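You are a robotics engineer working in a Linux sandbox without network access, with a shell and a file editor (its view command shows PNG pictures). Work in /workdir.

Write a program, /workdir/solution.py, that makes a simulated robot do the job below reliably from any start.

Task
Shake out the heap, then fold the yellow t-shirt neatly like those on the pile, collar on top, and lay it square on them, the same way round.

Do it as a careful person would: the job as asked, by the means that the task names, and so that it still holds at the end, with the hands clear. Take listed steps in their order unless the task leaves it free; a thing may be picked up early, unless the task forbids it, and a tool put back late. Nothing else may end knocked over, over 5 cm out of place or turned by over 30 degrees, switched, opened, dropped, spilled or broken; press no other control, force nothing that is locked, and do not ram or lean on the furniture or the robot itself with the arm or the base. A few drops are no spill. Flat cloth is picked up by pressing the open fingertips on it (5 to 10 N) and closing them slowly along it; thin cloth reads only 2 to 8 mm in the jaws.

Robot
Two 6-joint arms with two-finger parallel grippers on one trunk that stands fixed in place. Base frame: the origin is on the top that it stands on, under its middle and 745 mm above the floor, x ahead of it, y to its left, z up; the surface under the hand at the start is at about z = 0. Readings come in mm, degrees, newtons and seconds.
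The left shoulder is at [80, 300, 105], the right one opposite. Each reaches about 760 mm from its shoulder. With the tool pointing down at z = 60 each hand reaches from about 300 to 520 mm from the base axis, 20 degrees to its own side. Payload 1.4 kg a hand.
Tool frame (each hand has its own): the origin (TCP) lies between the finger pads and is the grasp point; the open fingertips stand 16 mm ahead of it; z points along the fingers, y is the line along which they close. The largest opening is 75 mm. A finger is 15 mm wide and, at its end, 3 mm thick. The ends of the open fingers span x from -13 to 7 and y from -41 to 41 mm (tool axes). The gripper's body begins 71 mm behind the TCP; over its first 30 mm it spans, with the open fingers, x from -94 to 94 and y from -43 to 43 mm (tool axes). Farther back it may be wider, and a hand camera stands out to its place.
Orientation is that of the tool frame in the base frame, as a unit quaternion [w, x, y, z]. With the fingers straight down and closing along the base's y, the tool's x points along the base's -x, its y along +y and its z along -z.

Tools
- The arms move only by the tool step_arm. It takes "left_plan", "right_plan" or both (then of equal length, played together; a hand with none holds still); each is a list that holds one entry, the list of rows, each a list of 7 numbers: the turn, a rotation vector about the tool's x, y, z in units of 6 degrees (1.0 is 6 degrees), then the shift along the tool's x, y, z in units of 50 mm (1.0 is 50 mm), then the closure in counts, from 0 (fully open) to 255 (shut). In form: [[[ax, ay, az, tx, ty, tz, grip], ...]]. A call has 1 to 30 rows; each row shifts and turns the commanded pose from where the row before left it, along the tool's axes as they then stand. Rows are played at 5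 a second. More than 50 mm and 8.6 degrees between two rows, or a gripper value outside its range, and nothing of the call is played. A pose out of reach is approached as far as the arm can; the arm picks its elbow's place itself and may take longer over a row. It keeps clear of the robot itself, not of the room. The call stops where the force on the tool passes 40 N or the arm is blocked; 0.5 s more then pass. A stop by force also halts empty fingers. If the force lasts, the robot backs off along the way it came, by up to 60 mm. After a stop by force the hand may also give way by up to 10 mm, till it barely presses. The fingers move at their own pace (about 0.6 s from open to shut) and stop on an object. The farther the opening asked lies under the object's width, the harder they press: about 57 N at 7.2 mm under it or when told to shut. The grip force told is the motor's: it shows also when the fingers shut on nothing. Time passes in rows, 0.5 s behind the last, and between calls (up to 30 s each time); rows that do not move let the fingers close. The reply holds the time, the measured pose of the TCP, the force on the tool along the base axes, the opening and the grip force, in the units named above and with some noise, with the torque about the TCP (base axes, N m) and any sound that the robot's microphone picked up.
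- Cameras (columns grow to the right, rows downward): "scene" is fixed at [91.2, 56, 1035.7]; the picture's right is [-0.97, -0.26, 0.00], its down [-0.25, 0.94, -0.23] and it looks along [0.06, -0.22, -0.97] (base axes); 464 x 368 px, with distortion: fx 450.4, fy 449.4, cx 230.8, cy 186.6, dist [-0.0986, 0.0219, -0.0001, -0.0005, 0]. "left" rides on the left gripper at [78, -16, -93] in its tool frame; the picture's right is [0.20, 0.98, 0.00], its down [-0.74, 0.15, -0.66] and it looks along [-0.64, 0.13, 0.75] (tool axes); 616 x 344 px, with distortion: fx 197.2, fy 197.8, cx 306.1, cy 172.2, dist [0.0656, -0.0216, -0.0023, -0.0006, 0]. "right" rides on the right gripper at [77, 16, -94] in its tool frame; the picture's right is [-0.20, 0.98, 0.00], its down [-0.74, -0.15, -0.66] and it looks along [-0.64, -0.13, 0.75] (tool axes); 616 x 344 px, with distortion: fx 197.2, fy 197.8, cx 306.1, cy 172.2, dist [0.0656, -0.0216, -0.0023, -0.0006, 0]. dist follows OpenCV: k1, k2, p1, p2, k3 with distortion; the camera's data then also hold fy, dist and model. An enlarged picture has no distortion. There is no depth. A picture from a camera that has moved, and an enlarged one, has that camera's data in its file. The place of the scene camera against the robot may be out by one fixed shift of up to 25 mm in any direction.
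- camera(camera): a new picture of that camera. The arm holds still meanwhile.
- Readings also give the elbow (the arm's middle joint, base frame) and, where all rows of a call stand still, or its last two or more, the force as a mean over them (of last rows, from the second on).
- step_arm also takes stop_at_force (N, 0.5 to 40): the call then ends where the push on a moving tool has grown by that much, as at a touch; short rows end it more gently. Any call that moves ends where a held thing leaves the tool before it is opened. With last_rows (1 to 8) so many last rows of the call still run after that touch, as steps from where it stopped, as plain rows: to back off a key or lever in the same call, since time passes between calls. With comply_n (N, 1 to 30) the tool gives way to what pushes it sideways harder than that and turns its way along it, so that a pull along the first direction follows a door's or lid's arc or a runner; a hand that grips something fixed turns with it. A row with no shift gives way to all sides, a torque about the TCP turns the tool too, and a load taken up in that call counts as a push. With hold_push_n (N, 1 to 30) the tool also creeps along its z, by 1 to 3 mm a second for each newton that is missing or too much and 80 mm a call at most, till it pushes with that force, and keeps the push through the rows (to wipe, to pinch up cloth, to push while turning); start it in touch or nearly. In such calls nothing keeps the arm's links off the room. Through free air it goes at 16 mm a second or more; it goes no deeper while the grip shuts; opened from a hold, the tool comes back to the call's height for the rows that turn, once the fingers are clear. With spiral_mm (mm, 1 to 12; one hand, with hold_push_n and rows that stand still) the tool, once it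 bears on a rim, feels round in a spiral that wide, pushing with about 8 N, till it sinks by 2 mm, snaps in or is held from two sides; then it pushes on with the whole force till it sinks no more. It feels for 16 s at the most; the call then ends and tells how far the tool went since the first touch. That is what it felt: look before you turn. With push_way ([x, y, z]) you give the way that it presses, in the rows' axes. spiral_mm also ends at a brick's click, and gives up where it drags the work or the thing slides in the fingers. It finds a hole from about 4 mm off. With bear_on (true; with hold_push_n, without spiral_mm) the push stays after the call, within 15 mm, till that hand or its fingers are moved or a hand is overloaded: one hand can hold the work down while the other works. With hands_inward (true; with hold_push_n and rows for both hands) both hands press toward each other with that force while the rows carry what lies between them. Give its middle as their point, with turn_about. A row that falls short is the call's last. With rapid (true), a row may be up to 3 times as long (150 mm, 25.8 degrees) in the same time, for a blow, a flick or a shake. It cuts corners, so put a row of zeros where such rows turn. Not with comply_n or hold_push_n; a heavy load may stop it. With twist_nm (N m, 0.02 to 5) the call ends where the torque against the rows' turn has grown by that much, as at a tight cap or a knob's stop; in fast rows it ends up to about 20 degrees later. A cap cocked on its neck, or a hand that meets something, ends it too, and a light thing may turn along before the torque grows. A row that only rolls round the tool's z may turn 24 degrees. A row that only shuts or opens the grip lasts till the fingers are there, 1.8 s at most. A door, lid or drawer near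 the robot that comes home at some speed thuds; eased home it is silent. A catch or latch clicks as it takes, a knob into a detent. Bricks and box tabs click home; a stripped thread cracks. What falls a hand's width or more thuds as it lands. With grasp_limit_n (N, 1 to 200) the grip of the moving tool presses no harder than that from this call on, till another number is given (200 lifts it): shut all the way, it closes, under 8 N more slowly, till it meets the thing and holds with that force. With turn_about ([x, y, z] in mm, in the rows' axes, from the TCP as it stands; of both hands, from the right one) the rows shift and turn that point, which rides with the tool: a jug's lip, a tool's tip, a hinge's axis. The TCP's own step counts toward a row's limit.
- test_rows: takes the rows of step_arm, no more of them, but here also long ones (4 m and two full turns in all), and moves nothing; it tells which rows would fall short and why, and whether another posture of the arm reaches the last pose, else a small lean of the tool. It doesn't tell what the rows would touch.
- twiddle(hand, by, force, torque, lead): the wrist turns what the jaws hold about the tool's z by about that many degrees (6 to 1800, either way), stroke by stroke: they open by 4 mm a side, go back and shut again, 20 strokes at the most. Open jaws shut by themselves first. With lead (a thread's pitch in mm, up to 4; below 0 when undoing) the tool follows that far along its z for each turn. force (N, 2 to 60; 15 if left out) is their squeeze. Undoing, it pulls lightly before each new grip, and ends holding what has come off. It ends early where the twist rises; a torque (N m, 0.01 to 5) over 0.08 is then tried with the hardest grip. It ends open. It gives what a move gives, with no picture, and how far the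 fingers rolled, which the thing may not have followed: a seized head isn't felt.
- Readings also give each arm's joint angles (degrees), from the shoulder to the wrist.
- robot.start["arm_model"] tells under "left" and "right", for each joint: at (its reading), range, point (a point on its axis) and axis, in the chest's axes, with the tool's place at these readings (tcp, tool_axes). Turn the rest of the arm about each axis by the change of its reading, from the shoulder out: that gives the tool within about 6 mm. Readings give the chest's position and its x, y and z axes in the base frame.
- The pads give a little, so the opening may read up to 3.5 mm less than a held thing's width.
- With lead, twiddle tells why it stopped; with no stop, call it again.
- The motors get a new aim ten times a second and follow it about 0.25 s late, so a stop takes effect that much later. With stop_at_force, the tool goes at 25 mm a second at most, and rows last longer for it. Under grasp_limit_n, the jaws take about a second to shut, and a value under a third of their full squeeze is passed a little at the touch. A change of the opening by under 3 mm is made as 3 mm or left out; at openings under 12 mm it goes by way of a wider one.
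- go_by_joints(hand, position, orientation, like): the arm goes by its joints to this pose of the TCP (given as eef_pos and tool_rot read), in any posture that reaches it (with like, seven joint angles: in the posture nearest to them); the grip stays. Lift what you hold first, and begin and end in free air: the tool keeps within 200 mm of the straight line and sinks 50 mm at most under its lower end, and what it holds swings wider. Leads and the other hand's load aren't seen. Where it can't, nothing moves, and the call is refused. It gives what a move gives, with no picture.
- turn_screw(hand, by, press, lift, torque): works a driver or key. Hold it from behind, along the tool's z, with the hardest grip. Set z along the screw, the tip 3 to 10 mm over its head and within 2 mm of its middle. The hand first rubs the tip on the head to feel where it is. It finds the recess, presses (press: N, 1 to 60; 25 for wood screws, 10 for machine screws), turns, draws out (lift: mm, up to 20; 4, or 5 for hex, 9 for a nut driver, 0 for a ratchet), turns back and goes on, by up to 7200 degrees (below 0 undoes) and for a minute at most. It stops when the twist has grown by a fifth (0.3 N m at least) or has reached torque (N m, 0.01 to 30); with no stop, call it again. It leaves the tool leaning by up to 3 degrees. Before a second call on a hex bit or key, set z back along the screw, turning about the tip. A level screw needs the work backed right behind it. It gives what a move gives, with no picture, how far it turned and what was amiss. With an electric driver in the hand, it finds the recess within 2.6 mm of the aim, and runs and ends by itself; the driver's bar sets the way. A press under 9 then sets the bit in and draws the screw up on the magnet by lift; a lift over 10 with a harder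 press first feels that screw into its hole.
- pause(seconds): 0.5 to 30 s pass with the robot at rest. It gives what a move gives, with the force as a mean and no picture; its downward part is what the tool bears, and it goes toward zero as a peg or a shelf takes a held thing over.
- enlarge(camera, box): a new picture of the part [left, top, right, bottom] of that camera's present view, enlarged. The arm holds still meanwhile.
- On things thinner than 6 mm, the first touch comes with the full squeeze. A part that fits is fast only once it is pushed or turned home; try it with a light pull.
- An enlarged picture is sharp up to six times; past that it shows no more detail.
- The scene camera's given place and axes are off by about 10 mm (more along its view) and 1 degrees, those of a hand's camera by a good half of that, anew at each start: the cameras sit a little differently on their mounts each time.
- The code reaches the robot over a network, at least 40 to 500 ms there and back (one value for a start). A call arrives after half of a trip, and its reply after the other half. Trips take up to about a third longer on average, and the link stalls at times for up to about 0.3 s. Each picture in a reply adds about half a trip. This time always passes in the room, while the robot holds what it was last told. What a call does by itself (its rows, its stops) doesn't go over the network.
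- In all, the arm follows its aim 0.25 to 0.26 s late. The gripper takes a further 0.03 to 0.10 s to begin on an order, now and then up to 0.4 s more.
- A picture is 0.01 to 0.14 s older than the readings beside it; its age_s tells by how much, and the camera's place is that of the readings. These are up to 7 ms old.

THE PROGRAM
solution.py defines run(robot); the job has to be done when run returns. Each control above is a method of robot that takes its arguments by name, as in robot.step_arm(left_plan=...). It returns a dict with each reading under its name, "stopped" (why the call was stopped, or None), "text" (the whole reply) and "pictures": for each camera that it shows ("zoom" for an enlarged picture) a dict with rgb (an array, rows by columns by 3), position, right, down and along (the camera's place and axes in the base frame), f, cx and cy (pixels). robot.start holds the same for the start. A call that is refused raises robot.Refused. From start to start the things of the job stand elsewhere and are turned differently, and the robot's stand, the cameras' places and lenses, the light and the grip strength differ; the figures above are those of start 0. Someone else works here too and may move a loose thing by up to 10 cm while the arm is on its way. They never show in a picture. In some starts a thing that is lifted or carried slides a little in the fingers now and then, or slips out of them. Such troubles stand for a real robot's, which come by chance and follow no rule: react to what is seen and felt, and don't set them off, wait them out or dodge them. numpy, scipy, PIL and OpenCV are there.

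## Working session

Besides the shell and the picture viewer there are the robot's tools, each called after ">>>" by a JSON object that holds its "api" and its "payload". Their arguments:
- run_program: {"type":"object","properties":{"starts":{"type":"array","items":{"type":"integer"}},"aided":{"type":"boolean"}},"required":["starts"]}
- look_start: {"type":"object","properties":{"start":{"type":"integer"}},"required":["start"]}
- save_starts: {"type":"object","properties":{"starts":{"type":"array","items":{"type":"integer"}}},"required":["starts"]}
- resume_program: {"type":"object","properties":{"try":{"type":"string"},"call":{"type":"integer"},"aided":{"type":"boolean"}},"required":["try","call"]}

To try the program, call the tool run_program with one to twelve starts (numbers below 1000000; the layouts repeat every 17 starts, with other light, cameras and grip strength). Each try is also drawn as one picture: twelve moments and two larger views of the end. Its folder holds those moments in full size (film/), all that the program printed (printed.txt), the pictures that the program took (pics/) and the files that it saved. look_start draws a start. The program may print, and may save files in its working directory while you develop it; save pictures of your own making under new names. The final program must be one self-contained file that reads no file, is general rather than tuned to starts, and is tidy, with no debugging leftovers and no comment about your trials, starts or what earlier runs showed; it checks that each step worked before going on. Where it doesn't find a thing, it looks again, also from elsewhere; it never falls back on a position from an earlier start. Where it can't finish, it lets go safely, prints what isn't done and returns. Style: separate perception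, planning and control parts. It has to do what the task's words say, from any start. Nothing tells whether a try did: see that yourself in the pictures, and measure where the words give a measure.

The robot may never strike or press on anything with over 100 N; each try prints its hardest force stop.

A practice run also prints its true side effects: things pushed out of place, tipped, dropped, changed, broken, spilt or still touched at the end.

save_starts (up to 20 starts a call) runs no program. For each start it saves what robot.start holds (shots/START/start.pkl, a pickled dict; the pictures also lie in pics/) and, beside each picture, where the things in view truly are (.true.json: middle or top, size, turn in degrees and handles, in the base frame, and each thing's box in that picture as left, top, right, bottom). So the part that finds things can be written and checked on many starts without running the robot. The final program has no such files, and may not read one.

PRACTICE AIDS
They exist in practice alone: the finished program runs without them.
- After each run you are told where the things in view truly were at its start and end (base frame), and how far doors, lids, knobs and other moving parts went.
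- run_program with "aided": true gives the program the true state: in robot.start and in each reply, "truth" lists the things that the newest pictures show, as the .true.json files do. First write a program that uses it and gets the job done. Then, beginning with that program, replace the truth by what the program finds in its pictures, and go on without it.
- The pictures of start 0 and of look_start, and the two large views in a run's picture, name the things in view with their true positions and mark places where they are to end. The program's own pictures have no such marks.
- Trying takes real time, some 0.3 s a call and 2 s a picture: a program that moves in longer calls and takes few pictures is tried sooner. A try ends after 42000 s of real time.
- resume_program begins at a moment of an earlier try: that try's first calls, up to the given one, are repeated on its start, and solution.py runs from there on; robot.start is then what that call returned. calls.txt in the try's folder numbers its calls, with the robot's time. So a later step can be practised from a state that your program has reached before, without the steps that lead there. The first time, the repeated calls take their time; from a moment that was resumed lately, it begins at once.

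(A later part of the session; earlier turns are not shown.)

```bash
cd /workdir && cat src/c_reach.py src/e_arms.py
```

```text
from g_shirt import *
# =============================================================================
# Planning: the arms' reach and paths
# =============================================================================
# A pose is (x, y, z, spin, lean_x, lean_y): the tool points down, is spun about the
# vertical, and is then leant so that the fingers point towards (lean_x, lean_y).

UPPER_ARM, FOREARM, FOREARM_OFFSET, WRIST_LINK = 264.0, 245.0, 60.0, 74.0
TOOL_LENGTH, TOOL_OFFSET, FINGERTIP, OPEN, EMPTY_GAP = 166.3, 44.0, 16.0, 75.0, 0.4
SHOULDER_HEIGHT, SHOULDER_OFFSET = 105.0, 20.0
JOINT_LIMITS = np.array([[-140.0, -60.0, 0.0, -85.5, -78.0, -115.0], [140.0, 115.0, 170.0, 85.5, 78.0, 115.0]])
UP = np.array([0.0, 0.0, 1.0, 0.0, 0.0, 0.0])
LEAN_STEP = 6.0
LEANS = np.stack(np.meshgrid(*[np.arange(-120.0, 121.0, LEAN_STEP)] * 2, indexing="ij"), -1)


def foot(hand):
    return np.array([60.0, 300.0 * SIDE[hand]])


def pose(xy, z, spin, tilt=0.0):
    """A pose whose fingers close along a level line, tilted about that line."""
    return np.array([xy[0], xy[1], z, spin, *(tilt * direction(spin))])


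def tool_axes(poses):
    poses = np.asarray(poses, float)
    flat = poses.reshape(-1, 6)
    spin = np.radians(flat[:, 3])
    down = np.zeros((len(flat), 3, 3))
    down[:, 0, 0], down[:, 1, 0] = -np.cos(spin), -np.sin(spin)
    down[:, 0, 1], down[:, 1, 1] = -np.sin(spin), np.cos(spin)
    down[:, 2, 2] = -1.0
    lean = Rotation.from_rotvec(np.c_[flat[:, 5], -flat[:, 4], np.zeros(len(flat))], degrees=True)
    return (lean.as_matrix() @ down).reshape(poses.shape[:-1] + (3, 3))


def on_tips(poses):
    """The poses moved back so that the fingertips, not the TCP, are at their points."""
    poses = np.array(poses, float)
    axes = tool_axes(poses)
    poses[..., :3] -= FINGERTIP * axes[..., 2]
    poses[..., 2] += 5.5 * abs(axes[..., 2, 0])
    return poses


def tips_of(poses):
    return poses[..., :3] + FINGERTIP * tool_axes(poses)[..., 2]


def stroked(poses, shift, cant):
    """The poses with their fingertips shifted along the line of closing, and canted farther that way."""
    line, poses = direction(poses[..., 3] + 90).T, poses.copy()
    poses[..., :2] += (shift - FINGERTIP * np.radians(cant)) * line
    poses[..., 4:] += cant * line
    return poses


def obliquity(skew):
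    """How much longer a stroke has to be that is turned by that angle."""
    return 1 / np.maximum(abs(np.cos(np.radians(skew))), 0.75)


def pose_from_axes(position, axes, near_spin):
    lean = unit(axes[:2, 2]) * np.degrees(np.arccos(np.clip(-axes[2, 2], -1, 1)))
    down = Rotation.from_rotvec([-lean[1], lean[0], 0.0], degrees=True).as_matrix() @ axes
    return np.array([*position, near_spin + wrap(bearing(-down[:2, 0]) - near_spin), *lean])


def dot(a, b):
    return np.einsum("...i,...i", a, b)


def arm_plane(swing):
    """The level directions along and across the arm, and a function for the directions in its plane."""
    out = np.stack([np.cos(swing), np.sin(swing), np.zeros_like(swing)], -1)
    across = np.stack([-out[..., 1], out[..., 0], out[..., 2]], -1)
    return out, across, lambda angle: np.sin(angle)[..., None] * out + np.cos(angle)[..., None] * UP[:3]


def joint_angles(hand, tcp, axes):
    """Inverse kinematics: the six joint angles in radians, and the room left to full stretch and to the arm's axis."""
    x, y, z = axes[..., 0], axes[..., 1], axes[..., 2]
    rel = tcp - TOOL_OFFSET * x - TOOL_LENGTH * z - [*foot(hand), SHOULDER_HEIGHT]
    swing = np.arctan2(rel[..., 1], rel[..., 0])
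    out, across, ray = arm_plane(swing)
    pitch = np.arctan2(-z[..., 2], dot(z, out))
    radius = np.hypot(rel[..., 0], rel[..., 1])
    r, h = radius - SHOULDER_OFFSET - WRIST_LINK * np.cos(pitch), rel[..., 2] + WRIST_LINK * np.sin(pitch)
    span, fore = np.hypot(r, h), np.hypot(FOREARM, FOREARM_OFFSET)
    bend = np.arccos(np.clip((span**2 - UPPER_ARM**2 - fore**2) / (2 * UPPER_ARM * fore), -1, 1))
    shoulder = np.arctan2(r, h) - np.arctan2(fore * np.sin(bend), UPPER_ARM + fore * np.cos(bend))
    elbow = bend + np.arctan2(FOREARM_OFFSET, FOREARM)
    back = ray(pitch)
    angles = [swing, shoulder, elbow, pitch - shoulder - elbow + np.pi / 2, np.arcsin(np.clip(dot(z, across), -1, 1)),
              np.arctan2(dot(y, back), -dot(x, back))]
    return np.stack(angles, -1), np.minimum((UPPER_ARM + fore - 5 - span) / 2, (radius - 70) / 4)


def linkage(hand, angles):
    """Forward kinematics: the TCP, the tool's axes, and the centres of balls that cover the arm."""
    swing, shoulder, elbow, nod, yaw, roll = np.moveaxis(angles, -1, 0)
    out, across, ray = arm_plane(swing)
    base = np.array([*foot(hand), SHOULDER_HEIGHT])
    joint = base + SHOULDER_OFFSET * out + UPPER_ARM * ray(shoulder)
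    along, ahead, back = ray(shoulder + elbow), ray(shoulder + elbow + nod), ray(shoulder + elbow + nod - np.pi / 2)
    bar = joint + FOREARM_OFFSET * ray(shoulder + elbow - np.pi / 2)
    wrist = bar + FOREARM * along + WRIST_LINK * ahead
    yaw, roll = yaw[..., None], roll[..., None]
    z, aside = np.cos(yaw) * ahead + np.sin(yaw) * across, np.cos(yaw) * across - np.sin(yaw) * ahead
    x, y = np.sin(roll) * aside - np.cos(roll) * back, np.cos(roll) * aside + np.sin(roll) * back
    tcp = wrist + TOOL_OFFSET * x + TOOL_LENGTH * z
    balls = [joint, bar + 54 * along, bar + 140 * along, bar + FOREARM * along, wrist + 65 * back, wrist,
             tcp - TOOL_OFFSET * x - 100 * z, tcp + 78 * x - 16 * SIDE[hand] * y - 93 * z, tcp - 20 * x - 45 * z,
             (base + joint) / 2]
    return tcp, np.stack([x, y, z], -1), np.stack(balls, -2)


def offset_tool(hand, tcp, axes, offsets):
    """Where the tool is when each joint is turned on by its offset."""
    angles = joint_angles(hand, tcp, axes)[0]
    moved, turned_axes, _ = linkage(hand, angles + offsets)
    return tcp + moved - linkage(hand, angles)[0], turned_axes


BALL_RADII = np.array([57.0, 50.0, 42.0, 48.0, 44.0, 40.0, 58.0, 30.0, 38.0, 48.0])
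ARM_GAP = 22.0
HAND_BALLS, HAND_RADII, CAMERA_BALL = slice(6, 9), np.array([60.0, 30.0, 55.0]), 7


def resample(path, ticks):
    return np.stack([np.interp(ticks, np.arange(len(path)), column) for column in path.T], 1)


class Cell:
    """The space that the arms keep to: off the wall ahead, the mast, and the wall and shelf at the sides."""
    FRONT, BACK, FLANK = 630.0, -170.0, 425.0
    EAVES, HEADROOM = 188.0, np.array([400.0, 388.0, 378.0, 372.0, 362.0, 362.0, 345.0, 380.0, 365.0, 400.0])

    def __init__(self):
        self.open_side, self.pile = 0.0, None
        self.offsets = {hand: np.zeros(6) for hand in SIDE}

    def clearance(self, hand, balls):
        x, y, z = balls[..., 0], balls[..., 1], balls[..., 2]
        aside = np.where(y * self.open_side > 0, 0.0, abs(y)) + BALL_RADII
        room = np.minimum.reduce([
            self.FRONT - x - BALL_RADII, x - BALL_RADII - self.BACK, self.FLANK - aside,
            np.maximum(self.EAVES - aside, self.HEADROOM - z), np.hypot(x, y) - BALL_RADII - 35.0, z - BALL_RADII + 8.0])
        if self.pile:
            beside = np.maximum(abs(self.pile.local(balls[..., :2]) - FOLDED_MIDDLE) - FOLDED_SIZE / 2, 0)
            room = np.minimum(room, np.hypot(np.linalg.norm(beside, axis=-1), np.maximum(z - PILE_TOP, 0)) - BALL_RADII + 4.0)
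        grip = balls[..., HAND_BALLS, :]
        x, y, z = grip[..., 0], grip[..., 1], grip[..., 2]
        base = np.array([*foot(hand), 105.0])
        upper = balls[..., :1, :] - base
        share = np.clip(((grip - base) * upper).sum(-1) / (upper**2).sum(-1), 0, 1)
        beyond_plate = np.maximum(abs(np.stack([x, abs(y), z], -1) - [60.0, 300.0, 0.0]) - [36.0, 100.0, 20.0], 0)
        own = np.minimum.reduce([
            np.linalg.norm(grip - base - share[..., None] * upper, axis=-1) - 72.0,
            np.hypot(np.hypot(x - 60.0, abs(y) - 300.0), np.maximum(z - 105.0, 0)) - 76.0,
            np.linalg.norm(beyond_plate, axis=-1) - 38.0,
            np.hypot(np.maximum(np.hypot(x, y) - 55.0, 0), np.maximum(z - 30.0, 0)) - 35.0]) - HAND_RADII
        return np.minimum(room.min(-1), own.min(-1))

    def strain(self, hand, poses, other=None):
        """0 where a pose is comfortable, 1 at the edge of what is allowed, and more beyond it."""
        angles, room = joint_angles(hand, poses[..., :3], tool_axes(poses))
        motors = np.degrees(angles - self.offsets[hand])
        room = np.minimum(room, np.minimum(motors - JOINT_LIMITS[0], JOINT_LIMITS[1] - motors).min(-1))
        balls = linkage(hand, angles)[2]
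        gap = self.clearance(hand, balls)
        if other is not None:
            centres, radii = other
            square = ((balls**2).sum(-1)[..., None] + (centres**2).sum(-1)[..., None, :]
                      - 2 * balls @ np.swapaxes(centres, -1, -2))
            between = np.sqrt(np.maximum(square, 0)) - BALL_RADII[:, None] - radii
            gap = np.minimum(gap, between.min((-1, -2)) - ARM_GAP)
        return np.maximum(np.maximum(1 - room / 5.0, 1 - gap / 10.0), 0.0)

    @staticmethod
    def obstacle(hand, poses):
        return linkage(hand, joint_angles(hand, poses[..., :3], tool_axes(poses))[0])[2], BALL_RADII

    def choices(self, hand, tip, spin, slack=(0, 0), cants=(0.0,), lean=(0.0, 0.0), stroke=(0.0, 0.0)):
        """Poses with the fingertips at a point that can also make a stroke along the line of closing.

        Gives pairs of poses, before and after that, and their costs, cheapest first. A cant raises one of the fingers.
        """
        heading = bearing(tip[:2] - foot(hand))
        spins, tilt, cant = np.reshape(np.meshgrid(spin + np.arange(min(slack), max(slack) + 1, 9), range(-52, 45, 8), cants), (3, -1))
        leans = tilt * direction(spins) + cant * direction(spins + 90)
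        poses = on_tips(np.c_[np.tile(tip, (len(spins), 1)), spins, leans.T])
        pairs = np.stack([poses, stroked(poses, stroke[0] * obliquity(spins - spin)[:, None], stroke[1]) - 4 * UP], 1)
        strain = self.strain(hand, pairs).max(1)
        cost = (4 * strain**2 + 1.5 * np.minimum(self.strain(hand, pairs[:, 1] + 70 * UP), 1) + ((spins - spin) / 27)**2
                + ((poses[:, 4:] - lean)**2).sum(1) / 40**2 + ((spins - heading) / 110)**2)
        order = [k for k in np.argsort(cost) if strain[k] < 0.85 and abs(spins[k] - heading) < 160]
        return pairs[order], cost[order]

    def gaps(self, lefts, rights):
        """The gap between the arms for each pose of the left hand with each pose of the right one."""
        others = self.obstacle("right", rights)[0].reshape(-1, 3)
        return np.array([(cdist(balls, others).reshape(len(balls), len(rights), -1) - BALL_RADII[:, None, None] - BALL_RADII)
                         .min((0, 2)) for balls in self.obstacle("left", lefts)[0]])

    def matches(self, choices, now):
        """Ways to pick one pose for each hand with the arms clear of each other, as (cost, poses), cheapest first."""
        both = {hand: choices.get(hand, (np.tile(now[hand], (1, 2, 1)), np.zeros(1))) for hand in SIDE}
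        (lefts, left_cost), (rights, right_cost) = both.values()
        if not len(lefts) or not len(rights):
            return []
        gap = np.minimum(*(self.gaps(lefts[:, k], rights[:, k]) for k in (0, 1)))
        cost = np.where(gap > ARM_GAP + 3, left_cost[:, None] + right_cost + np.maximum(2.5 - gap / 20, 0), np.inf)
        best = zip(*np.unravel_index(np.argsort(cost, axis=None)[:40], cost.shape))
        return [(cost[i, j], {hand: both[hand][0][k, 0] for hand, k in zip(SIDE, (i, j)) if hand in choices})
                for i, j in best if np.isfinite(cost[i, j])]

    def lean_path(self, hand, path, firm, other):
        """Leans the tool along a path as little as is needed; `firm` marks poses to be kept as they are."""
        if self.strain(hand, path, other).max() < 0.7:
            return path
        shape = LEANS.shape[:2]
        effort = (LEANS**2).sum(-1) / 900.0
        steps = [(i, j) for i in (-1, 0, 1) for j in (-1, 0, 1)]
        pinned = np.flatnonzero(firm)
        total, trace = np.zeros(shape), []
        for k, p in enumerate(path):
            trial = np.broadcast_to(p, shape + (6,)).copy()
            trial[..., 4:] += LEANS
            usable = abs(LEANS).max(-1) <= LEAN_STEP * abs(pinned - k).min()
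            usable &= (np.linalg.norm(trial[..., 4:], axis=-1) < 112) & (trial[..., 4:] @ unit(p[:2] - foot(hand)) > -45)
            usable |= effort == 0
            strain = self.strain(hand, trial[usable], (other[0][k], other[1]))
            cost = np.full(shape, 1e9)
            cost[usable] = effort[usable] + 10 * strain**2 + 300 * np.maximum(strain - 0.8, 0)
            padded = np.pad(total, 1, constant_values=1e12)
            options = np.stack([padded[1 + i:1 + i + shape[0], 1 + j:1 + j + shape[1]] + 1.0 * (i * i + j * j)
                                for i, j in steps])
            trace.append(options.argmin(0))
            total = cost + options.min(0)
        node, leans = np.unravel_index(total.argmin(), shape), []
        for came in trace[::-1]:
            leans.append(LEANS[node])
            node = tuple(np.add(node, steps[came[node]]))
        rough, smooth = path.copy(), path.copy()
        rough[:, 4:] += leans[::-1]
        smooth[:, 4:] += ndimage.gaussian_filter1d(np.array(leans[::-1]), 1.2, axis=0, mode="nearest")
        fine = (self.strain(hand, smooth, other) < np.maximum(self.strain(hand, rough, other), 0.8)) & ~firm
        return np.where(fine[:, None], smooth, rough)

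    def worst_strain(self, now, paths):
        """The highest strain on the paths, not counting a strain that they start with and ease."""
        worst = 0.0
        for hand, path in paths.items():
            strain = self.strain(hand, path, self.obstacle(OTHER[hand], paths.get(OTHER[hand], now[OTHER[hand]])))
            eased = np.flatnonzero(strain <= 0.9)
            worst = max(worst, strain[eased[0] if len(eased) else -1:].max(), 2 * (strain.max() - max(strain[0], 0.5)))
        return worst

    def plan(self, now, keys, firm_keys=(), step=16.0):
        """Fine paths through each moving hand's key poses, where the keys lie on them, and their worst strain."""
        keys = {hand: np.vstack([now[hand], *way]) for hand, way in keys.items()}
        counts = np.ceil(np.maximum(spacing(keys, step, step / 2), 1e-3))
        marks = np.r_[0, np.cumsum(counts)].astype(int)
        ticks = np.arange(marks[-1] + 1)
        firm = np.isin(ticks, [0, *marks[1:][list(firm_keys)]])
        paths = {hand: np.tile(now[hand], (len(ticks), 1)) for hand in SIDE}
        for hand, way in keys.items():
            paths[hand] = resample(way, np.interp(ticks, marks, np.arange(len(marks))))
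        order = sorted(keys, key=lambda hand: SIDE[hand] * self.open_side)
        for hand in order:
            other = paths[OTHER[hand]]
            first_of_two = len(order) == 2 and hand == order[0]
            obstacle = (other[:, None, :3], np.array([55.0])) if first_of_two else self.obstacle(OTHER[hand], other)
            paths[hand] = self.lean_path(hand, paths[hand], firm, obstacle)
        if len(order) == 2 and self.worst_strain(now, paths) > 1.0:
            for hand in order:
                paths[hand] = self.lean_path(hand, paths[hand], firm, self.obstacle(OTHER[hand], paths[OTHER[hand]]))
        paths = {hand: paths[hand] for hand in keys}
        return paths, marks, self.worst_strain(now, paths)

    def rows(self, now, keys, firm_keys, pace, turn_pace):
        """Clear paths with one pose a row, or None. `pace` is in mm a row: one value, or one for each key."""
        for step in (16.0, 7.0):
            paths, marks, strain = self.plan(now, keys, firm_keys, step)
            if strain <= 1.0:
                break
        else:
            return None
        for slowing in (1.0, 0.6, 0.35):
            ticks = [0.0]
            for first, last, speed in zip(marks, marks[1:], np.broadcast_to(pace, len(marks) - 1)):
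                part = {hand: path[first:last + 1] for hand, path in paths.items()}
                length = np.r_[0, np.cumsum(spacing(part, speed, turn_pace) + 1e-9)] / slowing
                ticks += list(first + np.interp(np.linspace(0, length[-1], max(int(length[-1] + 0.95), 1) + 1)[1:],
                                                length, np.arange(len(length))))
            coarse = {hand: resample(path, ticks) for hand, path in paths.items()}
            between = {hand: resample(path, np.arange(0, len(path) - 0.9, 0.25)) for hand, path in coarse.items()}
            if self.worst_strain(now, between) <= 1.1:
                return coarse
        return paths

    def hop(self, now, targets, height, detour):
        keys = {}
        for hand, target in targets.items():
            first, last = (p + max(height - p[2], 0.0) * UP for p in (now[hand], target))
            middle = (first + last) / 2
            middle[:2] += detour * ([420.0, 130.0 * SIDE[hand]] - middle[:2])
            keys[hand] = [first, middle, last, target]
        fresh = [k for k in range(4) if k == 3 or (detour or k != 1) and any(
            abs(way[k] - (way[3] if k else now[hand])).max() > 1 for hand, way in keys.items())]
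        return self.rows(now, {hand: [way[k] for k in fresh] for hand, way in keys.items()}, [-1], 85.0, 20.0)

    def route(self, now, targets, height):
        """Legs that bring empty hands to their targets, together or one after the other, or None."""
        for level, detour in ((height, 0.0), (0.7 * height, 0.0), (height, 1.0), (0.7 * height, 0.7), (0.0, 0.0), (0.0, 0.7)):
            paths = self.hop(now, targets, level, detour)
            if paths is not None:
                return [paths]
        for hand in targets if len(targets) == 2 else ():
            first = self.route(now, {hand: targets[hand]}, height)
            second = first and self.route({**now, hand: targets[hand]}, {OTHER[hand]: targets[OTHER[hand]]}, height)
            if second:
                return first + second
        return None


def spacing(paths, pace, turn_pace):
    """How many rows each step of these simultaneous paths takes."""
    steps = np.array([np.diff(path, axis=0) for path in paths.values()])
    return np.maximum(np.linalg.norm(steps[..., :3], axis=-1) / pace,
                      np.linalg.norm(steps[..., 3:], axis=-1) / turn_pace).max(0)
from c_reach import *
# =============================================================================
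# Control: the arms
# =============================================================================


class Arms:
    """Keeps the commanded poses of both hands and plays planned paths."""

    def __init__(self, robot):
        self.robot = robot
        self.cell = Cell()
        self.reading = robot.start
        self.aim = {hand: self.read(hand) for hand in SIDE}
        self.now = {hand: self.true_pose(hand, self.aim[hand], 0.0) for hand in SIDE}
        self.opening = {hand: OPEN for hand in SIDE}
        self.way_back = {}

    def read(self, hand):
        """The TCP and the tool's axes as the motors tell them."""
        return (np.array(self.reading[hand + "_eef_pos"]),
                Rotation.from_quat(self.reading[hand + "_tool_rot"], scalar_first=True).as_matrix())

    def true_pose(self, hand, tool, near_spin):
        return pose_from_axes(*offset_tool(hand, *tool, self.cell.offsets[hand]), near_spin)

    def measured(self, hand):
        return self.true_pose(hand, self.read(hand), self.now[hand][3])

    def set_offsets(self, offsets):
        self.cell.offsets = offsets
        self.now = {hand: self.true_pose(hand, self.aim[hand], self.now[hand][3]) for hand in SIDE}

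    def gap(self, hand):
        return self.reading[hand + "_finger_gap"]

    def holds(self, hand):
        return self.opening[hand] == 0 and self.gap(hand) >= EMPTY_GAP

    def force(self, hand):
        return np.array(self.reading[hand + "_contact_force"])

    def move(self, keys, pace=70.0, firm=(), opening=None, turn_pace=20.0, **options):
        """Moves the hands through their key poses, `pace` mm a row."""
        paths = self.cell.rows(self.now, keys, firm, pace, turn_pace)
        if paths is None:
            raise NoWay(f"no clear path for the {' and '.join(keys)} hand")
        self.play(paths, opening, **options)

    def play(self, paths, opening=None, **options):
        """Plays paths that begin at the present poses; `opening` gives a hand one opening, or one a row."""
        count = len(next(iter(paths.values()))) - 1
        gaps = {hand: np.broadcast_to((opening or {}).get(hand, self.opening[hand]), count) for hand in paths}
        done, restarts, holding = 0, 0, list(filter(self.holds, paths))
        while done < count:
            part = {hand: np.vstack([self.now[hand], path[done + 1:done + 25]]) for hand, path in paths.items()}
            played, trouble = self.send(part, {hand: gaps[hand][done:done + 24] for hand in paths}, options)
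            done += played
            self.way_back = {hand: np.vstack([self.now[hand], path[max(done - 1, 0)::-1]]) for hand, path in paths.items()}
            if any(self.opening[hand] == 0 and not self.holds(hand) for hand in holding):
                raise Slipped("the shirt slipped from the fingers")
            if trouble and "left the tool" in trouble and restarts < 5:
                restarts += 1
            elif trouble and "stop_at_force" in options:
                return
            elif trouble and "out of reach" in trouble and restarts < 5:
                restarts, done = restarts + 1, done + 1
            elif trouble:
                raise (Bumped if "force" in trouble else Setback)(trouble)

    def send(self, paths, gaps, options):
        """One call of step_arm: gives the number of rows that were played in full, and what cut it short."""
        cuts = np.ceil(spacing(paths, 140.0, 18.0) * 0.8 + 1e-6)
        for path in paths.values():
            turns = Rotation.from_matrix(tool_axes(path))
            cuts = np.maximum.reduce([cuts, np.ceil(np.degrees((turns[:-1].inv() * turns[1:]).magnitude()) / 23.5),
                                      np.ceil(np.linalg.norm(np.diff(path[:, :3], axis=0), axis=1) / 140.0)])
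        cuts = cuts[np.cumsum(cuts) <= 30]
        ticks = np.interp(np.arange(cuts.sum() + 1), np.r_[0, np.cumsum(cuts)], np.arange(len(cuts) + 1))
        rows, aims = {}, {}
        for hand, path in paths.items():
            path = resample(path, ticks)
            points, axes = offset_tool(hand, path[:, :3], tool_axes(path), -self.cell.offsets[hand])
            points[0], axes[0] = self.aim[hand]
            aims[hand], turns = (points[-1], axes[-1]), Rotation.from_matrix(axes)
            rows[hand] = np.c_[(turns[:-1].inv() * turns[1:]).as_rotvec(degrees=True) / 6.0,
                               turns[:-1].inv().apply(np.diff(points, axis=0)) / 50.0,
                               np.round(255 * (1 - np.clip(gaps[hand][ticks[:-1].astype(int)] / OPEN, 0, 1)))]
        every = np.vstack(list(rows.values()))
        if np.linalg.norm(every[:, :3], axis=1).max() > 1.42 or np.linalg.norm(every[:, 3:6], axis=1).max() > 0.99:
            options = dict(options, rapid=True)
        self.reading = self.robot.step_arm(**{hand + "_plan": [part.tolist()] for hand, part in rows.items()}, **options)
        short = [line for line in self.reading["text"].splitlines() if "out of reach" in line]
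        trouble = self.reading["stopped"] or (short[0] if short else None)
        played = len(cuts)
        if trouble:
            row = re.search(r"row (\d+)", trouble)
            played = int(ticks[min(int(row.group(1)), len(ticks) - 1) - 1]) if row else played - 1
        for hand, path in paths.items():
            self.aim[hand] = self.read(hand) if trouble else aims[hand]
            self.now[hand] = self.measured(hand) if trouble else path[played].copy()
            self.opening[hand] = float(gaps[hand][min(played, len(cuts) - 1)])
        return played, trouble

    def grip(self, opening, **options):
        self.play({hand: np.tile(self.now[hand], (2, 1)) for hand in opening}, opening, **options)

    def settle(self, hand):
        """Sets the robot's aim to the pose kept here, from which it has crept while pushing."""
        tcp, axes = self.aim[hand]
        try:
            self.reading = self.robot.go_by_joints(
                hand=hand, position=tcp.tolist(), orientation=Rotation.from_matrix(axes).as_quat(scalar_first=True).tolist(),
                like=self.reading[hand + "_joint angles"])
        except self.robot.Refused as refusal:
            self.robot.note('refused', refusal)  # DEV
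            self.aim[hand] = (self.read(hand)[0], axes)
            self.now[hand] = self.true_pose(hand, self.aim[hand], self.now[hand][3])
```

```bash
cd /workdir && cat src/f_station.py src/g_shirt.py src/h_moves.py
```

```text
from d_calib import *
from e_arms import *
from i_plans import *
# =============================================================================
# Control: looking and calibrating
# =============================================================================

GLANCES = ((380, 320, 90, 40), (360, 310, 105, 45), (380, 280, 45, 20))
SPOTS = ((385, 250, None), (370, 250, -90), (460, 240, 0), (470, 180, None), (430, 110, 80), (480, -40, -40),
         (320, -130, 30), (270, 30, -20), (380, 20, -90))


class Station:
    """The robot's senses and its basic moves."""

    def __init__(self, robot):
        self.robot = robot
        self.arms = Arms(robot)
        self.cell = self.arms.cell
        self.calibration = Calibration(View(robot.start["pictures"]["scene"]))

    def travel(self, targets, height=130.0, opening=None):
        """Brings empty hands to new poses over the top of what lies on the table."""
        legs = self.cell.route(self.arms.now, targets, height)
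        if legs is None:
            raise NoWay(f"no clear path for the {' and '.join(targets)} hand")
        for paths in legs:
            self.arms.play(paths, opening)

    def rise(self, hands, height=60.0):
        """Moves the hands straight up, or down if the height is below 0, as far as there is room."""
        for share in (1.0, 0.6, 0.3):
            with contextlib.suppress(NoWay):
                return self.arms.move({hand: [self.arms.now[hand] + share * height * UP] for hand in hands}, pace=20.0)

    def park(self, hands=tuple(SIDE)):
        away = {hand: park_pose(hand) for hand in hands if abs(self.arms.now[hand] - park_pose(hand)).max() > 25}
        if away:
            self.travel(away)

    def stand_clear(self, hand):
        """Takes both hands away from the pile while it stands before this one."""
        self.travel({hand: pose([300, 480 * SIDE[hand]], 170, 40 * SIDE[hand], 20), OTHER[hand]: park_pose(OTHER[hand])}, 170)

    def withdraw(self):
        self.travel({hand: park_pose(hand) + 100 * (side == self.cell.open_side) * UP for hand, side in SIDE.items()}, 170,
                    dict.fromkeys(SIDE, OPEN))

    def other_arm(self, hand):
        return self.cell.obstacle(OTHER[hand], self.arms.now[OTHER[hand]])

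    def picture(self, camera):
        return self.robot.camera(camera=camera)["pictures"][camera]

    def scene(self):
        return self.calibration.scene_view(self.picture("scene"))

    def zoom(self, scene, middle, scale):
        half = scene.size / scale / 2
        middle = np.clip(middle, half, scene.size - half)
        box = [int(round(v)) for v in (*(middle - half), *(middle + half))]
        return self.calibration.scene_view(self.robot.enlarge(camera="scene", box=box)["pictures"]["zoom"])

    def hand_view(self, hand):
        return self.calibration.hand_view(self.picture(hand), hand, self.arms.read(hand), self.arms.gap(hand))

    def view_from_above(self, hand, point, radius=PILE_RADIUS):
        for target in viewing_poses(self.cell, hand, point, radius, self.other_arm(hand)):
            with contextlib.suppress(NoWay):
                self.travel({hand: target}, 190, {hand: 0.0})
                return self.hand_view(hand)
        raise NoWay("the hand's camera cannot get over what it should see")

    def scene_map(self, colour, z, scale=3.2):
        """The level z, from the scene picture and enlarged tiles of the shirt of that colour."""
        scene = self.scene()
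        pixels = scene.pixels(at_height(Cloth([TableMap([scene], z)], colour).outline, z))
        low, high = np.maximum(pixels.min(0) - 6, 0), np.minimum(pixels.max(0) + 6, scene.size)
        counts = np.ceil((high - low) / (scene.size / scale - 3)).astype(int)
        tiles = [self.zoom(scene, low + (high - low) * (np.array(tile) + 0.5) / counts, scale) for tile in np.ndindex(*counts)]
        return TableMap([scene, *tiles], z)

    def look(self, z=4.0):
        """The yellow shirt on the table; a hand's camera shows what the scene camera's view cuts off."""
        self.park()
        maps = [self.scene_map(yellow, z)]
        cloth = Cloth(maps)
        for _ in range(2):
            cut = cloth.outline[largest_patch(~lookup(cloth.seen, cloth.outline))]
            if len(cut) < 25:
                break
            point = cut.mean(0) + 30 * unit(cut.mean(0) - cloth.centre)
            hand = "left" if point[1] + 100 * self.cell.open_side > 0 else "right"
            with contextlib.suppress(NoWay):
                maps.append(TableMap([self.view_from_above(hand, point, 70.0)], z))
                cloth = Cloth(maps)
                self.park()
        return cloth

    def look_at_pile(self, hand, place, colour, z):
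        """The top shirt of the pile near a place; that hand's camera shows what the scene camera cannot."""
        maps, rim = [], place + PILE_RADIUS * direction(np.arange(0, 360, 30)).T
        if abs(place[1]) < 380:
            with contextlib.suppress(Setback):
                self.stand_clear(hand)
                maps.append(self.scene_map(colour, z))
        if not maps or not lookup(maps[0].seen, rim).all():
            maps.append(TableMap([self.view_from_above(hand, place)], z))
        return Cloth(maps, colour)

    def spot_pile(self):
        """Glances to both sides with the hand cameras; gives the hand on the pile's side and about where the pile is."""
        for x, y, spin, way in GLANCES:
            self.travel({hand: np.array([x, y * side, 150, spin * side, *(60 * direction(way * side))])
                         for hand, side in SIDE.items()})
            found = {hand: patch_in(View(self.picture(hand)), pink, PILE_TOP + 20) for hand in SIDE}
            self.robot.note('spotted', found)  # DEV
            hand = max(found, key=lambda hand: found[hand][0])
            if found[hand][0] > 3000:
                way = found[hand][1] - foot(hand)
                return hand, foot(hand) + np.clip(np.linalg.norm(way), 300, 400) * unit(way)
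        raise Setback("the pile is nowhere to be seen")

    def touch_table(self, hand):
        """Lowers the shut fingers until they meet the table."""
        above = self.arms.now[hand] - (tips_of(self.arms.now[hand])[2] - 34) * UP
        if self.arms.now[hand][2] > above[2] + 10:
            self.arms.move({hand: [above]}, pace=20.0, firm=[0])
        self.arms.play({hand: above - np.linspace(0, tips_of(above)[2] + 16, 12)[:, None] * UP}, stop_at_force=6)
        tcp, axes = self.arms.read(hand)
        if self.arms.reading["stopped"] and tcp[2] + FINGERTIP * axes[2, 2] < 30:
            self.calibration.add_touch(hand, (tcp, axes))

    def sight_fingertips(self, hand, scene):
        tool, tip = self.arms.read(hand), tips_of(self.arms.now[hand])
        if scene.shows(tip, 4):
            zoom = self.zoom(scene, scene.pixels(tip), 4.5)
            pixel = find_fingertips(zoom, *tool)
            if pixel is not None:
                self.calibration.add_sighting(hand, tool, zoom.rays(pixel)[0])

    def calibrate(self, pile):
        """Shows the fingertips to the scene camera and touches the table with them, clear of shirt and pile."""
        self.park()
        scene = self.scene()
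        cloth = Cloth([TableMap([scene])])
        for hand, side in SIDE.items():
            for x, y, way in SPOTS:
                spot = np.array([x, y * side])
                bare = lookup(cloth.inside, spot) < -85
                tip = np.array([*spot, (36.0 if way is None else 70.0) if bare else 150.0])
                if way is None:
                    target = on_tips(pose(spot, tip[2], bearing(spot - foot(hand)), 6.0)) if bare else None
                else:
                    target = showing_pose(self.cell, hand, tip, way * side, scene.position, self.other_arm(hand))
                if target is None:
                    continue
                balls = self.cell.obstacle(hand, target)[0]
                over = np.maximum(lookup(cloth.inside, balls) + 30, PILE_RADIUS - np.linalg.norm(balls[:, :2] - pile, axis=1))
                if bare and ((balls[:, 2] - BALL_RADII < 100) & (over + BALL_RADII > 0))[:-1].any():
                    bare, target = False, target + (150.0 - tip[2]) * UP
                with contextlib.suppress(Setback):
                    self.travel({hand: target}, opening={hand: 0.0})
                    if way is not None:
                        self.sight_fingertips(hand, scene)
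                    if bare:
                        self.touch_table(hand)
            self.park([hand])
        self.calibration.fit()
        self.arms.set_offsets(self.calibration.offsets)

    def survey(self, cloth, frame, count):
        """Betters the calibration by looking at the shirt's flat edge with the hands' cameras."""
        points, outward = flat_edge(cloth, frame)
        if len(points) < 25:
            return
        shots = {hand: [] for hand in SIDE}
        for hand in SIDE:
            for target in survey_poses(self.cell, hand, self.arms.now, points, outward, count):
                with contextlib.suppress(NoWay):
                    self.travel({hand: target}, 90, {hand: OPEN})
                    shots[hand].append((self.arms.read(hand), self.picture(hand)))
            self.park([hand])
        self.calibration.add_survey(shots, points, outward)
        self.arms.set_offsets(self.calibration.offsets)
        self.robot.keep('state', self.cell.offsets, self.calibration.values)  # DEV
        self.robot.note('survey', [len(e) for e in self.calibration.evidence.values()], self.calibration.values * Calibration.SPREAD)  # DEV
from b_sight import *
# =============================================================================
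# Perception: the shirt's shape
# =============================================================================
# Points of a shirt are (u, v): u runs from the hem to the collar, v across from the middle.

LENGTH, HALF_WIDTH = 437.0, 159.0
HALF_OUTLINE = np.array([(0, HALF_WIDTH), (257, HALF_WIDTH), (255, 201), (333, 243), (392, 139), (426, 61), (LENGTH, 50),
                         (426, 28), (423, 0)])
FLOWER, CUFF, EDGE_HEIGHT = np.array([290.0, 0.0]), np.array([300.0, 240.0]), 3.0
# The sides are folded in a little farther than on the pile, since they spread while the shirt is turned over.
SIDE_FOLD, CROSS_FOLD, FOLDED_HEM, PILE_TOP = 86.0, 210.0, 398.0, 50.0
FOLDED_MIDDLE, FOLDED_SIZE = np.array([(CROSS_FOLD + LENGTH) / 2, 0.0]), np.array([LENGTH - CROSS_FOLD, 188.0])


class Frame:
    """A place and a heading on the table."""

    def __init__(self, point, heading, local=(0.0, 0.0)):
        self.origin, self.heading = point - turned(local, heading), float(heading)

    def place(self, points):
        return self.origin + turned(points, self.heading)

    def local(self, points):
        return turned(np.asarray(points) - self.origin, -self.heading)

    def way(self, local):
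        return unit(turned(local, self.heading))


def pattern(sides=(), start=0.0, end=LENGTH, line=SIDE_FOLD):
    """Points round a shirt whose `sides` (1, -1) are folded in, and of which u = `start` to `end` is left."""
    mask = np.zeros((500, 460), np.uint8)
    cv2.fillPoly(mask, [(np.vstack([HALF_OUTLINE, HALF_OUTLINE[::-1] * [1, -1]]) + [10, 250]).astype(np.int32)], 1)
    mask[:, :int(start) + 10] = mask[:, int(end) + 11:] = 0
    for side in sides:
        mask[(np.arange(500) - 250) * side > line] = 0
    return cv2.findContours(mask, cv2.RETR_EXTERNAL, cv2.CHAIN_APPROX_NONE)[0][0][::8, 0] - [10.0, 250.0]


FOLDED = pattern((1, -1), CROSS_FOLD)
PILED = FOLDED_MIDDLE + 0.96 * (pattern((1, -1), CROSS_FOLD, line=FOLDED_SIZE[1] / 2) - FOLDED_MIDDLE)
SKIRT = pattern()[pattern()[:, 0] < 220]


def match(patch, points, guess, shift=80, turn=25, pivot=None):
    """The frame near `guess` that lays a pattern's points on the outline, and the share of them that lie on it."""
    middle = points.mean(0) if pivot is None else pivot
    steps = np.arange(-shift, shift + 1, 10.0)
    places = guess.place(middle) + np.stack(np.meshgrid(steps, steps), -1).reshape(-1, 2)
    trials = []
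    for heading in guess.heading + np.arange(-turn, turn + 1, 5.0):
        laid = places[:, None] + turned(points - middle, heading)
        score = np.where(lookup(patch.seen, laid), np.exp(-(lookup(patch.inside, laid) / 12)**2), 0.5).mean(1)
        trials.append((score.max(), *places[score.argmax()], heading))

    def misses(values):
        cells = Frame(values[:2], values[2], middle).place(shown) - MAP_ORIGIN
        return ndimage.map_coordinates(patch.inside, cells.T, float, order=1, mode="nearest")

    values = np.array(max(trials)[1:])
    shown = points[lookup(patch.seen, Frame(values[:2], values[2], middle).place(points))]
    if len(shown) < len(points) / 4:
        return guess, 0.0
    values = least_squares(misses, values, loss="cauchy", f_scale=6.0, x_scale=[3.0, 3.0, 1.0]).x
    return Frame(values[:2], wrap(values[2]), middle), float((abs(misses(values)) < 10).mean())


def find_skirt(cloth, guess):
    """The frame of a shirt whose hem and lower flanks lie flat, or None."""
    for guess, shift, turn in ((guess, 40, 10), (Frame(cloth.centre, 0.0, SKIRT.mean(0)), 180, 180)):
        frame, fit = match(cloth, SKIRT, guess, shift, turn)
        if fit > 0.7 and lookup(cloth.inside, frame.place(SKIRT.mean(0))) > 40:
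            return frame
    return None


def flat_edge(cloth, frame):
    """Points on the outline of the shirt's lower part, which lies flat, and the outward directions there."""
    outline = ndimage.gaussian_filter1d(cloth.outline, 2, axis=0, mode="wrap")
    (u, v), chosen = frame.local(outline).T, ndimage.minimum_filter1d(lookup(cloth.seen, outline), 20, mode="wrap")
    hem, flank = (abs(u) < 15) & (abs(v) < HALF_WIDTH - 15), (abs(abs(v) - HALF_WIDTH) < 12) & (u > 15) & (u < 160)
    chosen = np.flatnonzero(chosen & (hem | flank))[::6]
    outward = turned(np.where(hem[:, None], [-1, 0], np.sign(v)[:, None] * [0, 1]), frame.heading)
    return at_height(outline[chosen], EDGE_HEIGHT), at_height(outward[chosen], 0.0)


def patch_in(view, colour, z):
    """The area and the middle of the patch of that colour, taken to lie at height z."""
    try:
        top = Cloth([TableMap([view], z)], colour)
    except Setback:
        return 0.0, None
    return top.area, top.centre


def folded_frame(top):
    """The frame of a folded shirt that lies face up, found by its print and its outline, and how well it fits."""
    if top.flower is None:
        raise Setback("the print of the folded shirt does not show")
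    return match(top, PILED, Frame(top.flower, 0.0, FLOWER), 10, 180, FLOWER)


def margins(top, pile):
    """By how much a shirt reaches beyond the pile's fold, first flank, collar and second flank."""
    low, high = np.percentile(pile.local(top.outline), [2, 98], axis=0) - np.percentile(PILED, [2, 98], axis=0)
    return np.r_[-low, high]
from f_station import *
# =============================================================================
# Control: handling the cloth and the pile
# =============================================================================

PILE_PRESS = 20.0


def stiffness(hand, point):
    """How many newtons the fingertips press for each mm that they are aimed below the table."""
    return np.interp(np.linalg.norm(point[:2] - foot(hand)), [170, 260, 350, 450, 560], [4.5, 2.8, 2.4, 1.8, 1.0])


class Handler:
    """Pinches cloth, and hangs, lays and carries it; slides the pile."""

    def __init__(self, station):
        self.station, self.arms, self.cell = station, station.arms, station.cell

    def press(self, poses, force, opening=None):
        """Sets the fingertips down at these poses, pressing with about that force."""
        arms, stiff = self.arms, {hand: stiffness(hand, p) for hand, p in poses.items()}
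        paths = {hand: np.vstack([arms.now[hand], (arms.now[hand] + p) / 2, p + np.c_[[14, 5, 2 - force / stiff[hand]]] * UP])
                 for hand, p in poses.items()}
        for _ in range(4):
            with contextlib.suppress(Bumped):
                arms.play(paths, opening)
            amiss = {hand: force - arms.force(hand)[2] for hand in poses}
            paths = {hand: arms.now[hand] - np.c_[[0, min(0.8 * lack / stiff[hand], 6)]] * UP
                     for hand, lack in amiss.items() if not -10 < lack < 4}
            if not paths:
                return

    def hover(self, poses, opening, height=135.0):
        """Brings the hands over these poses."""
        for paths in approach(self.cell, self.arms.now, poses, height):
            self.arms.play(paths, opening)

    def pinch(self, grips, closed):
        """Closes the fingers along the table; a hand that stays empty tries once more, farther in."""
        arms, hands = self.arms, list(grips)
        paths = {hand: grip.closing(closed[hand]) for hand, grip in grips.items()}
        opening = {hand: grip.width(closed[hand]) for hand, grip in grips.items()}
        middle = np.mean([grip.point for grip in grips.values()], 0)
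        for force in (12.0, 15.0):
            landing = {hand: paths[hand][0] for hand in hands}
            if force > 12:
                arms.grip({hand: 12.0 for hand in hands})
                self.station.rise(hands, 25.0)
                self.hover(landing, opening, 0.0)
            self.press(landing, force)
            arms.play({hand: paths[hand] - landing[hand] + arms.now[hand] for hand in hands},
                      {hand: opening[hand] * CLOSING[1:, 0] for hand in hands})
            for hand in hands:
                grip, lag = grips[hand], (arms.measured(hand) - arms.now[hand])[:2] @ grips[hand].outward
                self.station.robot.note('pinched', hand, type(grip).__name__, round(grip.opening), 'lag', round(lag, 1), 'gap', arms.gap(hand), tips_of(arms.measured(hand)) - np.r_[grip.point, 0])  # DEV
                inward = 6 * unit(middle - grip.point) - 6 * grip.outward
                paths[hand] = grip.closing(closed[hand] + np.r_[inward, np.zeros(4)], np.clip((10 - lag) / 3.3, -3, 4) * (grip.dip > 0))
                opening[hand] += 10.0
            hands = [hand for hand in hands if arms.gap(hand) < grips[hand].gap]
            if not hands:
                return
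        if any(arms.gap(hand) < max(0.6 * grips[hand].gap, EMPTY_GAP) for hand in hands):
            self.let_go({hand: grip.outward for hand, grip in grips.items()})
            raise Missed("the fingers did not catch the cloth")

    def take(self, ways, cloth):
        """Makes the pinch of the first of these ways that the hands can get to, and gives that way."""
        for way in ways:
            grips, closed = way[:2]
            try:
                self.hover({hand: grip.closing(closed[hand])[0] for hand, grip in grips.items()},
                           {hand: grip.width(closed[hand]) for hand, grip in grips.items()})
            except NoWay:
                continue
            if cloth.has_left(TableMap([self.station.scene()])):
                raise Missed("the shirt has been moved")
            self.station.robot.note('take', closed, {h: p[-1] for h, p in way[2].items()})  # DEV
            self.pinch(grips, closed)
            self.station.robot.probe('pinched', closed)  # DEV
            return way
        raise NoWay("the hands cannot get to the cloth")

    def let_go(self, ways):
        """Opens the fingers so that only the one on the given side moves, strokes the cloth down that way, and lifts them."""
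        arms = self.arms
        slipped = [arms.gap(hand) for hand in ways]  # DEV
        self.station.robot.probe('held', ways, True)  # DEV
        for opening in (48, 34, 20, 8):
            keys = {hand: leaving(arms.now[hand], way, opening) for hand, way in ways.items()}
            opened = {hand: np.linspace(arms.now[hand], poses[0], 4) for hand, poses in keys.items()}
            paths = self.cell.rows({**arms.now, **{hand: poses[0] for hand, poses in keys.items()}},
                                   {hand: poses[1:] for hand, poses in keys.items()}, (), 22.0, 20.0)
            if paths and self.cell.worst_strain(arms.now, opened) < 1.3:
                break
        arms.play(opened, {hand: max(opening, 30) * np.array([0.4, 0.75, 1.0]) + arms.gap(hand) for hand in ways})
        self.station.robot.note('opened', opening, slipped)  # DEV
        self.station.robot.probe('opened', ways)  # DEV
        if paths:
            arms.play(paths)
        else:
            self.station.rise(ways)

    def put_down(self):
        """Lowers what the hands may still hold, and lets go of it."""
        arms = self.arms
        hands = list(filter(arms.holds, SIDE))
        if not hands:
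            return
        with contextlib.suppress(NoWay, Slipped):
            if len(hands) == 1 and arms.now[hands[0]][2] > 150:
                self.station.park([OTHER[hands[0]]])
                arms.play(draping(self.cell, arms.now, hands[0]))
        with contextlib.suppress(Slipped):
            self.station.rise(hands, min(PILE_TOP + 50 - min(arms.now[hand][2] for hand in hands), -1.0))
        arms.grip({hand: 40.0 for hand in hands})
        self.station.rise(hands)

    def carry(self, moves, cloth, pace=40.0):
        """Makes one move, or two at once; if the cloth slips, it is taken back to where it lay."""
        grips, _, paths, courses = self.take(carries(self.cell, self.arms.now, moves, pace), cloth)
        try:
            if self.station.robot.stage == '5' and V.get('stop'):  # DEV
                top = np.flatnonzero(sum(path[:, 2] for path in paths.values()) > 440)[-2]  # DEV
                self.arms.play({hand: path[:top] for hand, path in paths.items()})  # DEV
                self.station.robot.probe('top', paths)  # DEV
                paths = {hand: path[top - 1:] for hand, path in paths.items()}  # DEV
            self.arms.play(paths)
        except Slipped as trouble:
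            with contextlib.suppress(Slipped):
                self.arms.play(self.arms.way_back)
            self.let_go({hand: grip.outward for hand, grip in grips.items()})
            raise Missed(trouble)
        self.let_go({hand: unit(course[-1, :2] - course[-2, :2]) for hand, course in courses.items()})

    def stretch(self, hang, widest):
        """Draws the raised hands apart until the cloth is taut."""
        hang.span = widest
        self.arms.move(sequence(hang.aloft(565, HANG_HEIGHT)), pace=10, stop_at_force=7)
        left, right = (tips_of(self.arms.measured(hand)) for hand in SIDE)
        hang.span = np.linalg.norm(left - right) - 12

    def shake_out(self, pairs, cloth, lay):
        """Holds the cloth up by the first pair of grips that can be made, shakes it and lays it out."""
        ways = (way for grips in pairs for way in lifts(self.cell, self.arms.now, grips, lay.widest))
        _, _, paths, hang = self.take(ways, cloth)
        try:
            self.arms.play(paths)
            if lay.widest:
                self.stretch(hang, lay.widest)
            self.station.robot.note('span', hang.span)  # DEV
            self.arms.play(hang.laying(self.arms.now, lay))
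        except Slipped:
            self.put_down()
            raise
        self.let_go({hand: direction(lay.stroke * side) for hand, side in SIDE.items()})

    def slide(self, hand, path):
        """Presses the open fingers on the pile and takes it along the path, making up for the arm's give."""
        arms = self.arms
        self.hover({hand: path[0]}, {hand: OPEN}, 190.0)
        arms.play({hand: np.linspace(arms.now[hand], path[0], 4)})
        arms.play({hand: np.vstack([np.tile(path[0], (7, 1)), path])}, hold_push_n=PILE_PRESS)
        for _ in range(2):
            lag = path[-1, :2] - arms.measured(hand)[:2]
            if np.linalg.norm(lag) > 10:
                self.push_by(hand, lag)
        self.push_by(hand, arms.measured(hand)[:2] - arms.now[hand][:2])
        self.station.rise([hand], 65.0)
        arms.settle(hand)

    def push_by(self, hand, shift):
        shares = np.linspace(0, 1, 2 + int(np.linalg.norm(shift) / 15))[:, None]
        self.arms.play({hand: self.arms.now[hand] + shares * np.r_[shift, np.zeros(4)]}, hold_push_n=PILE_PRESS)
```

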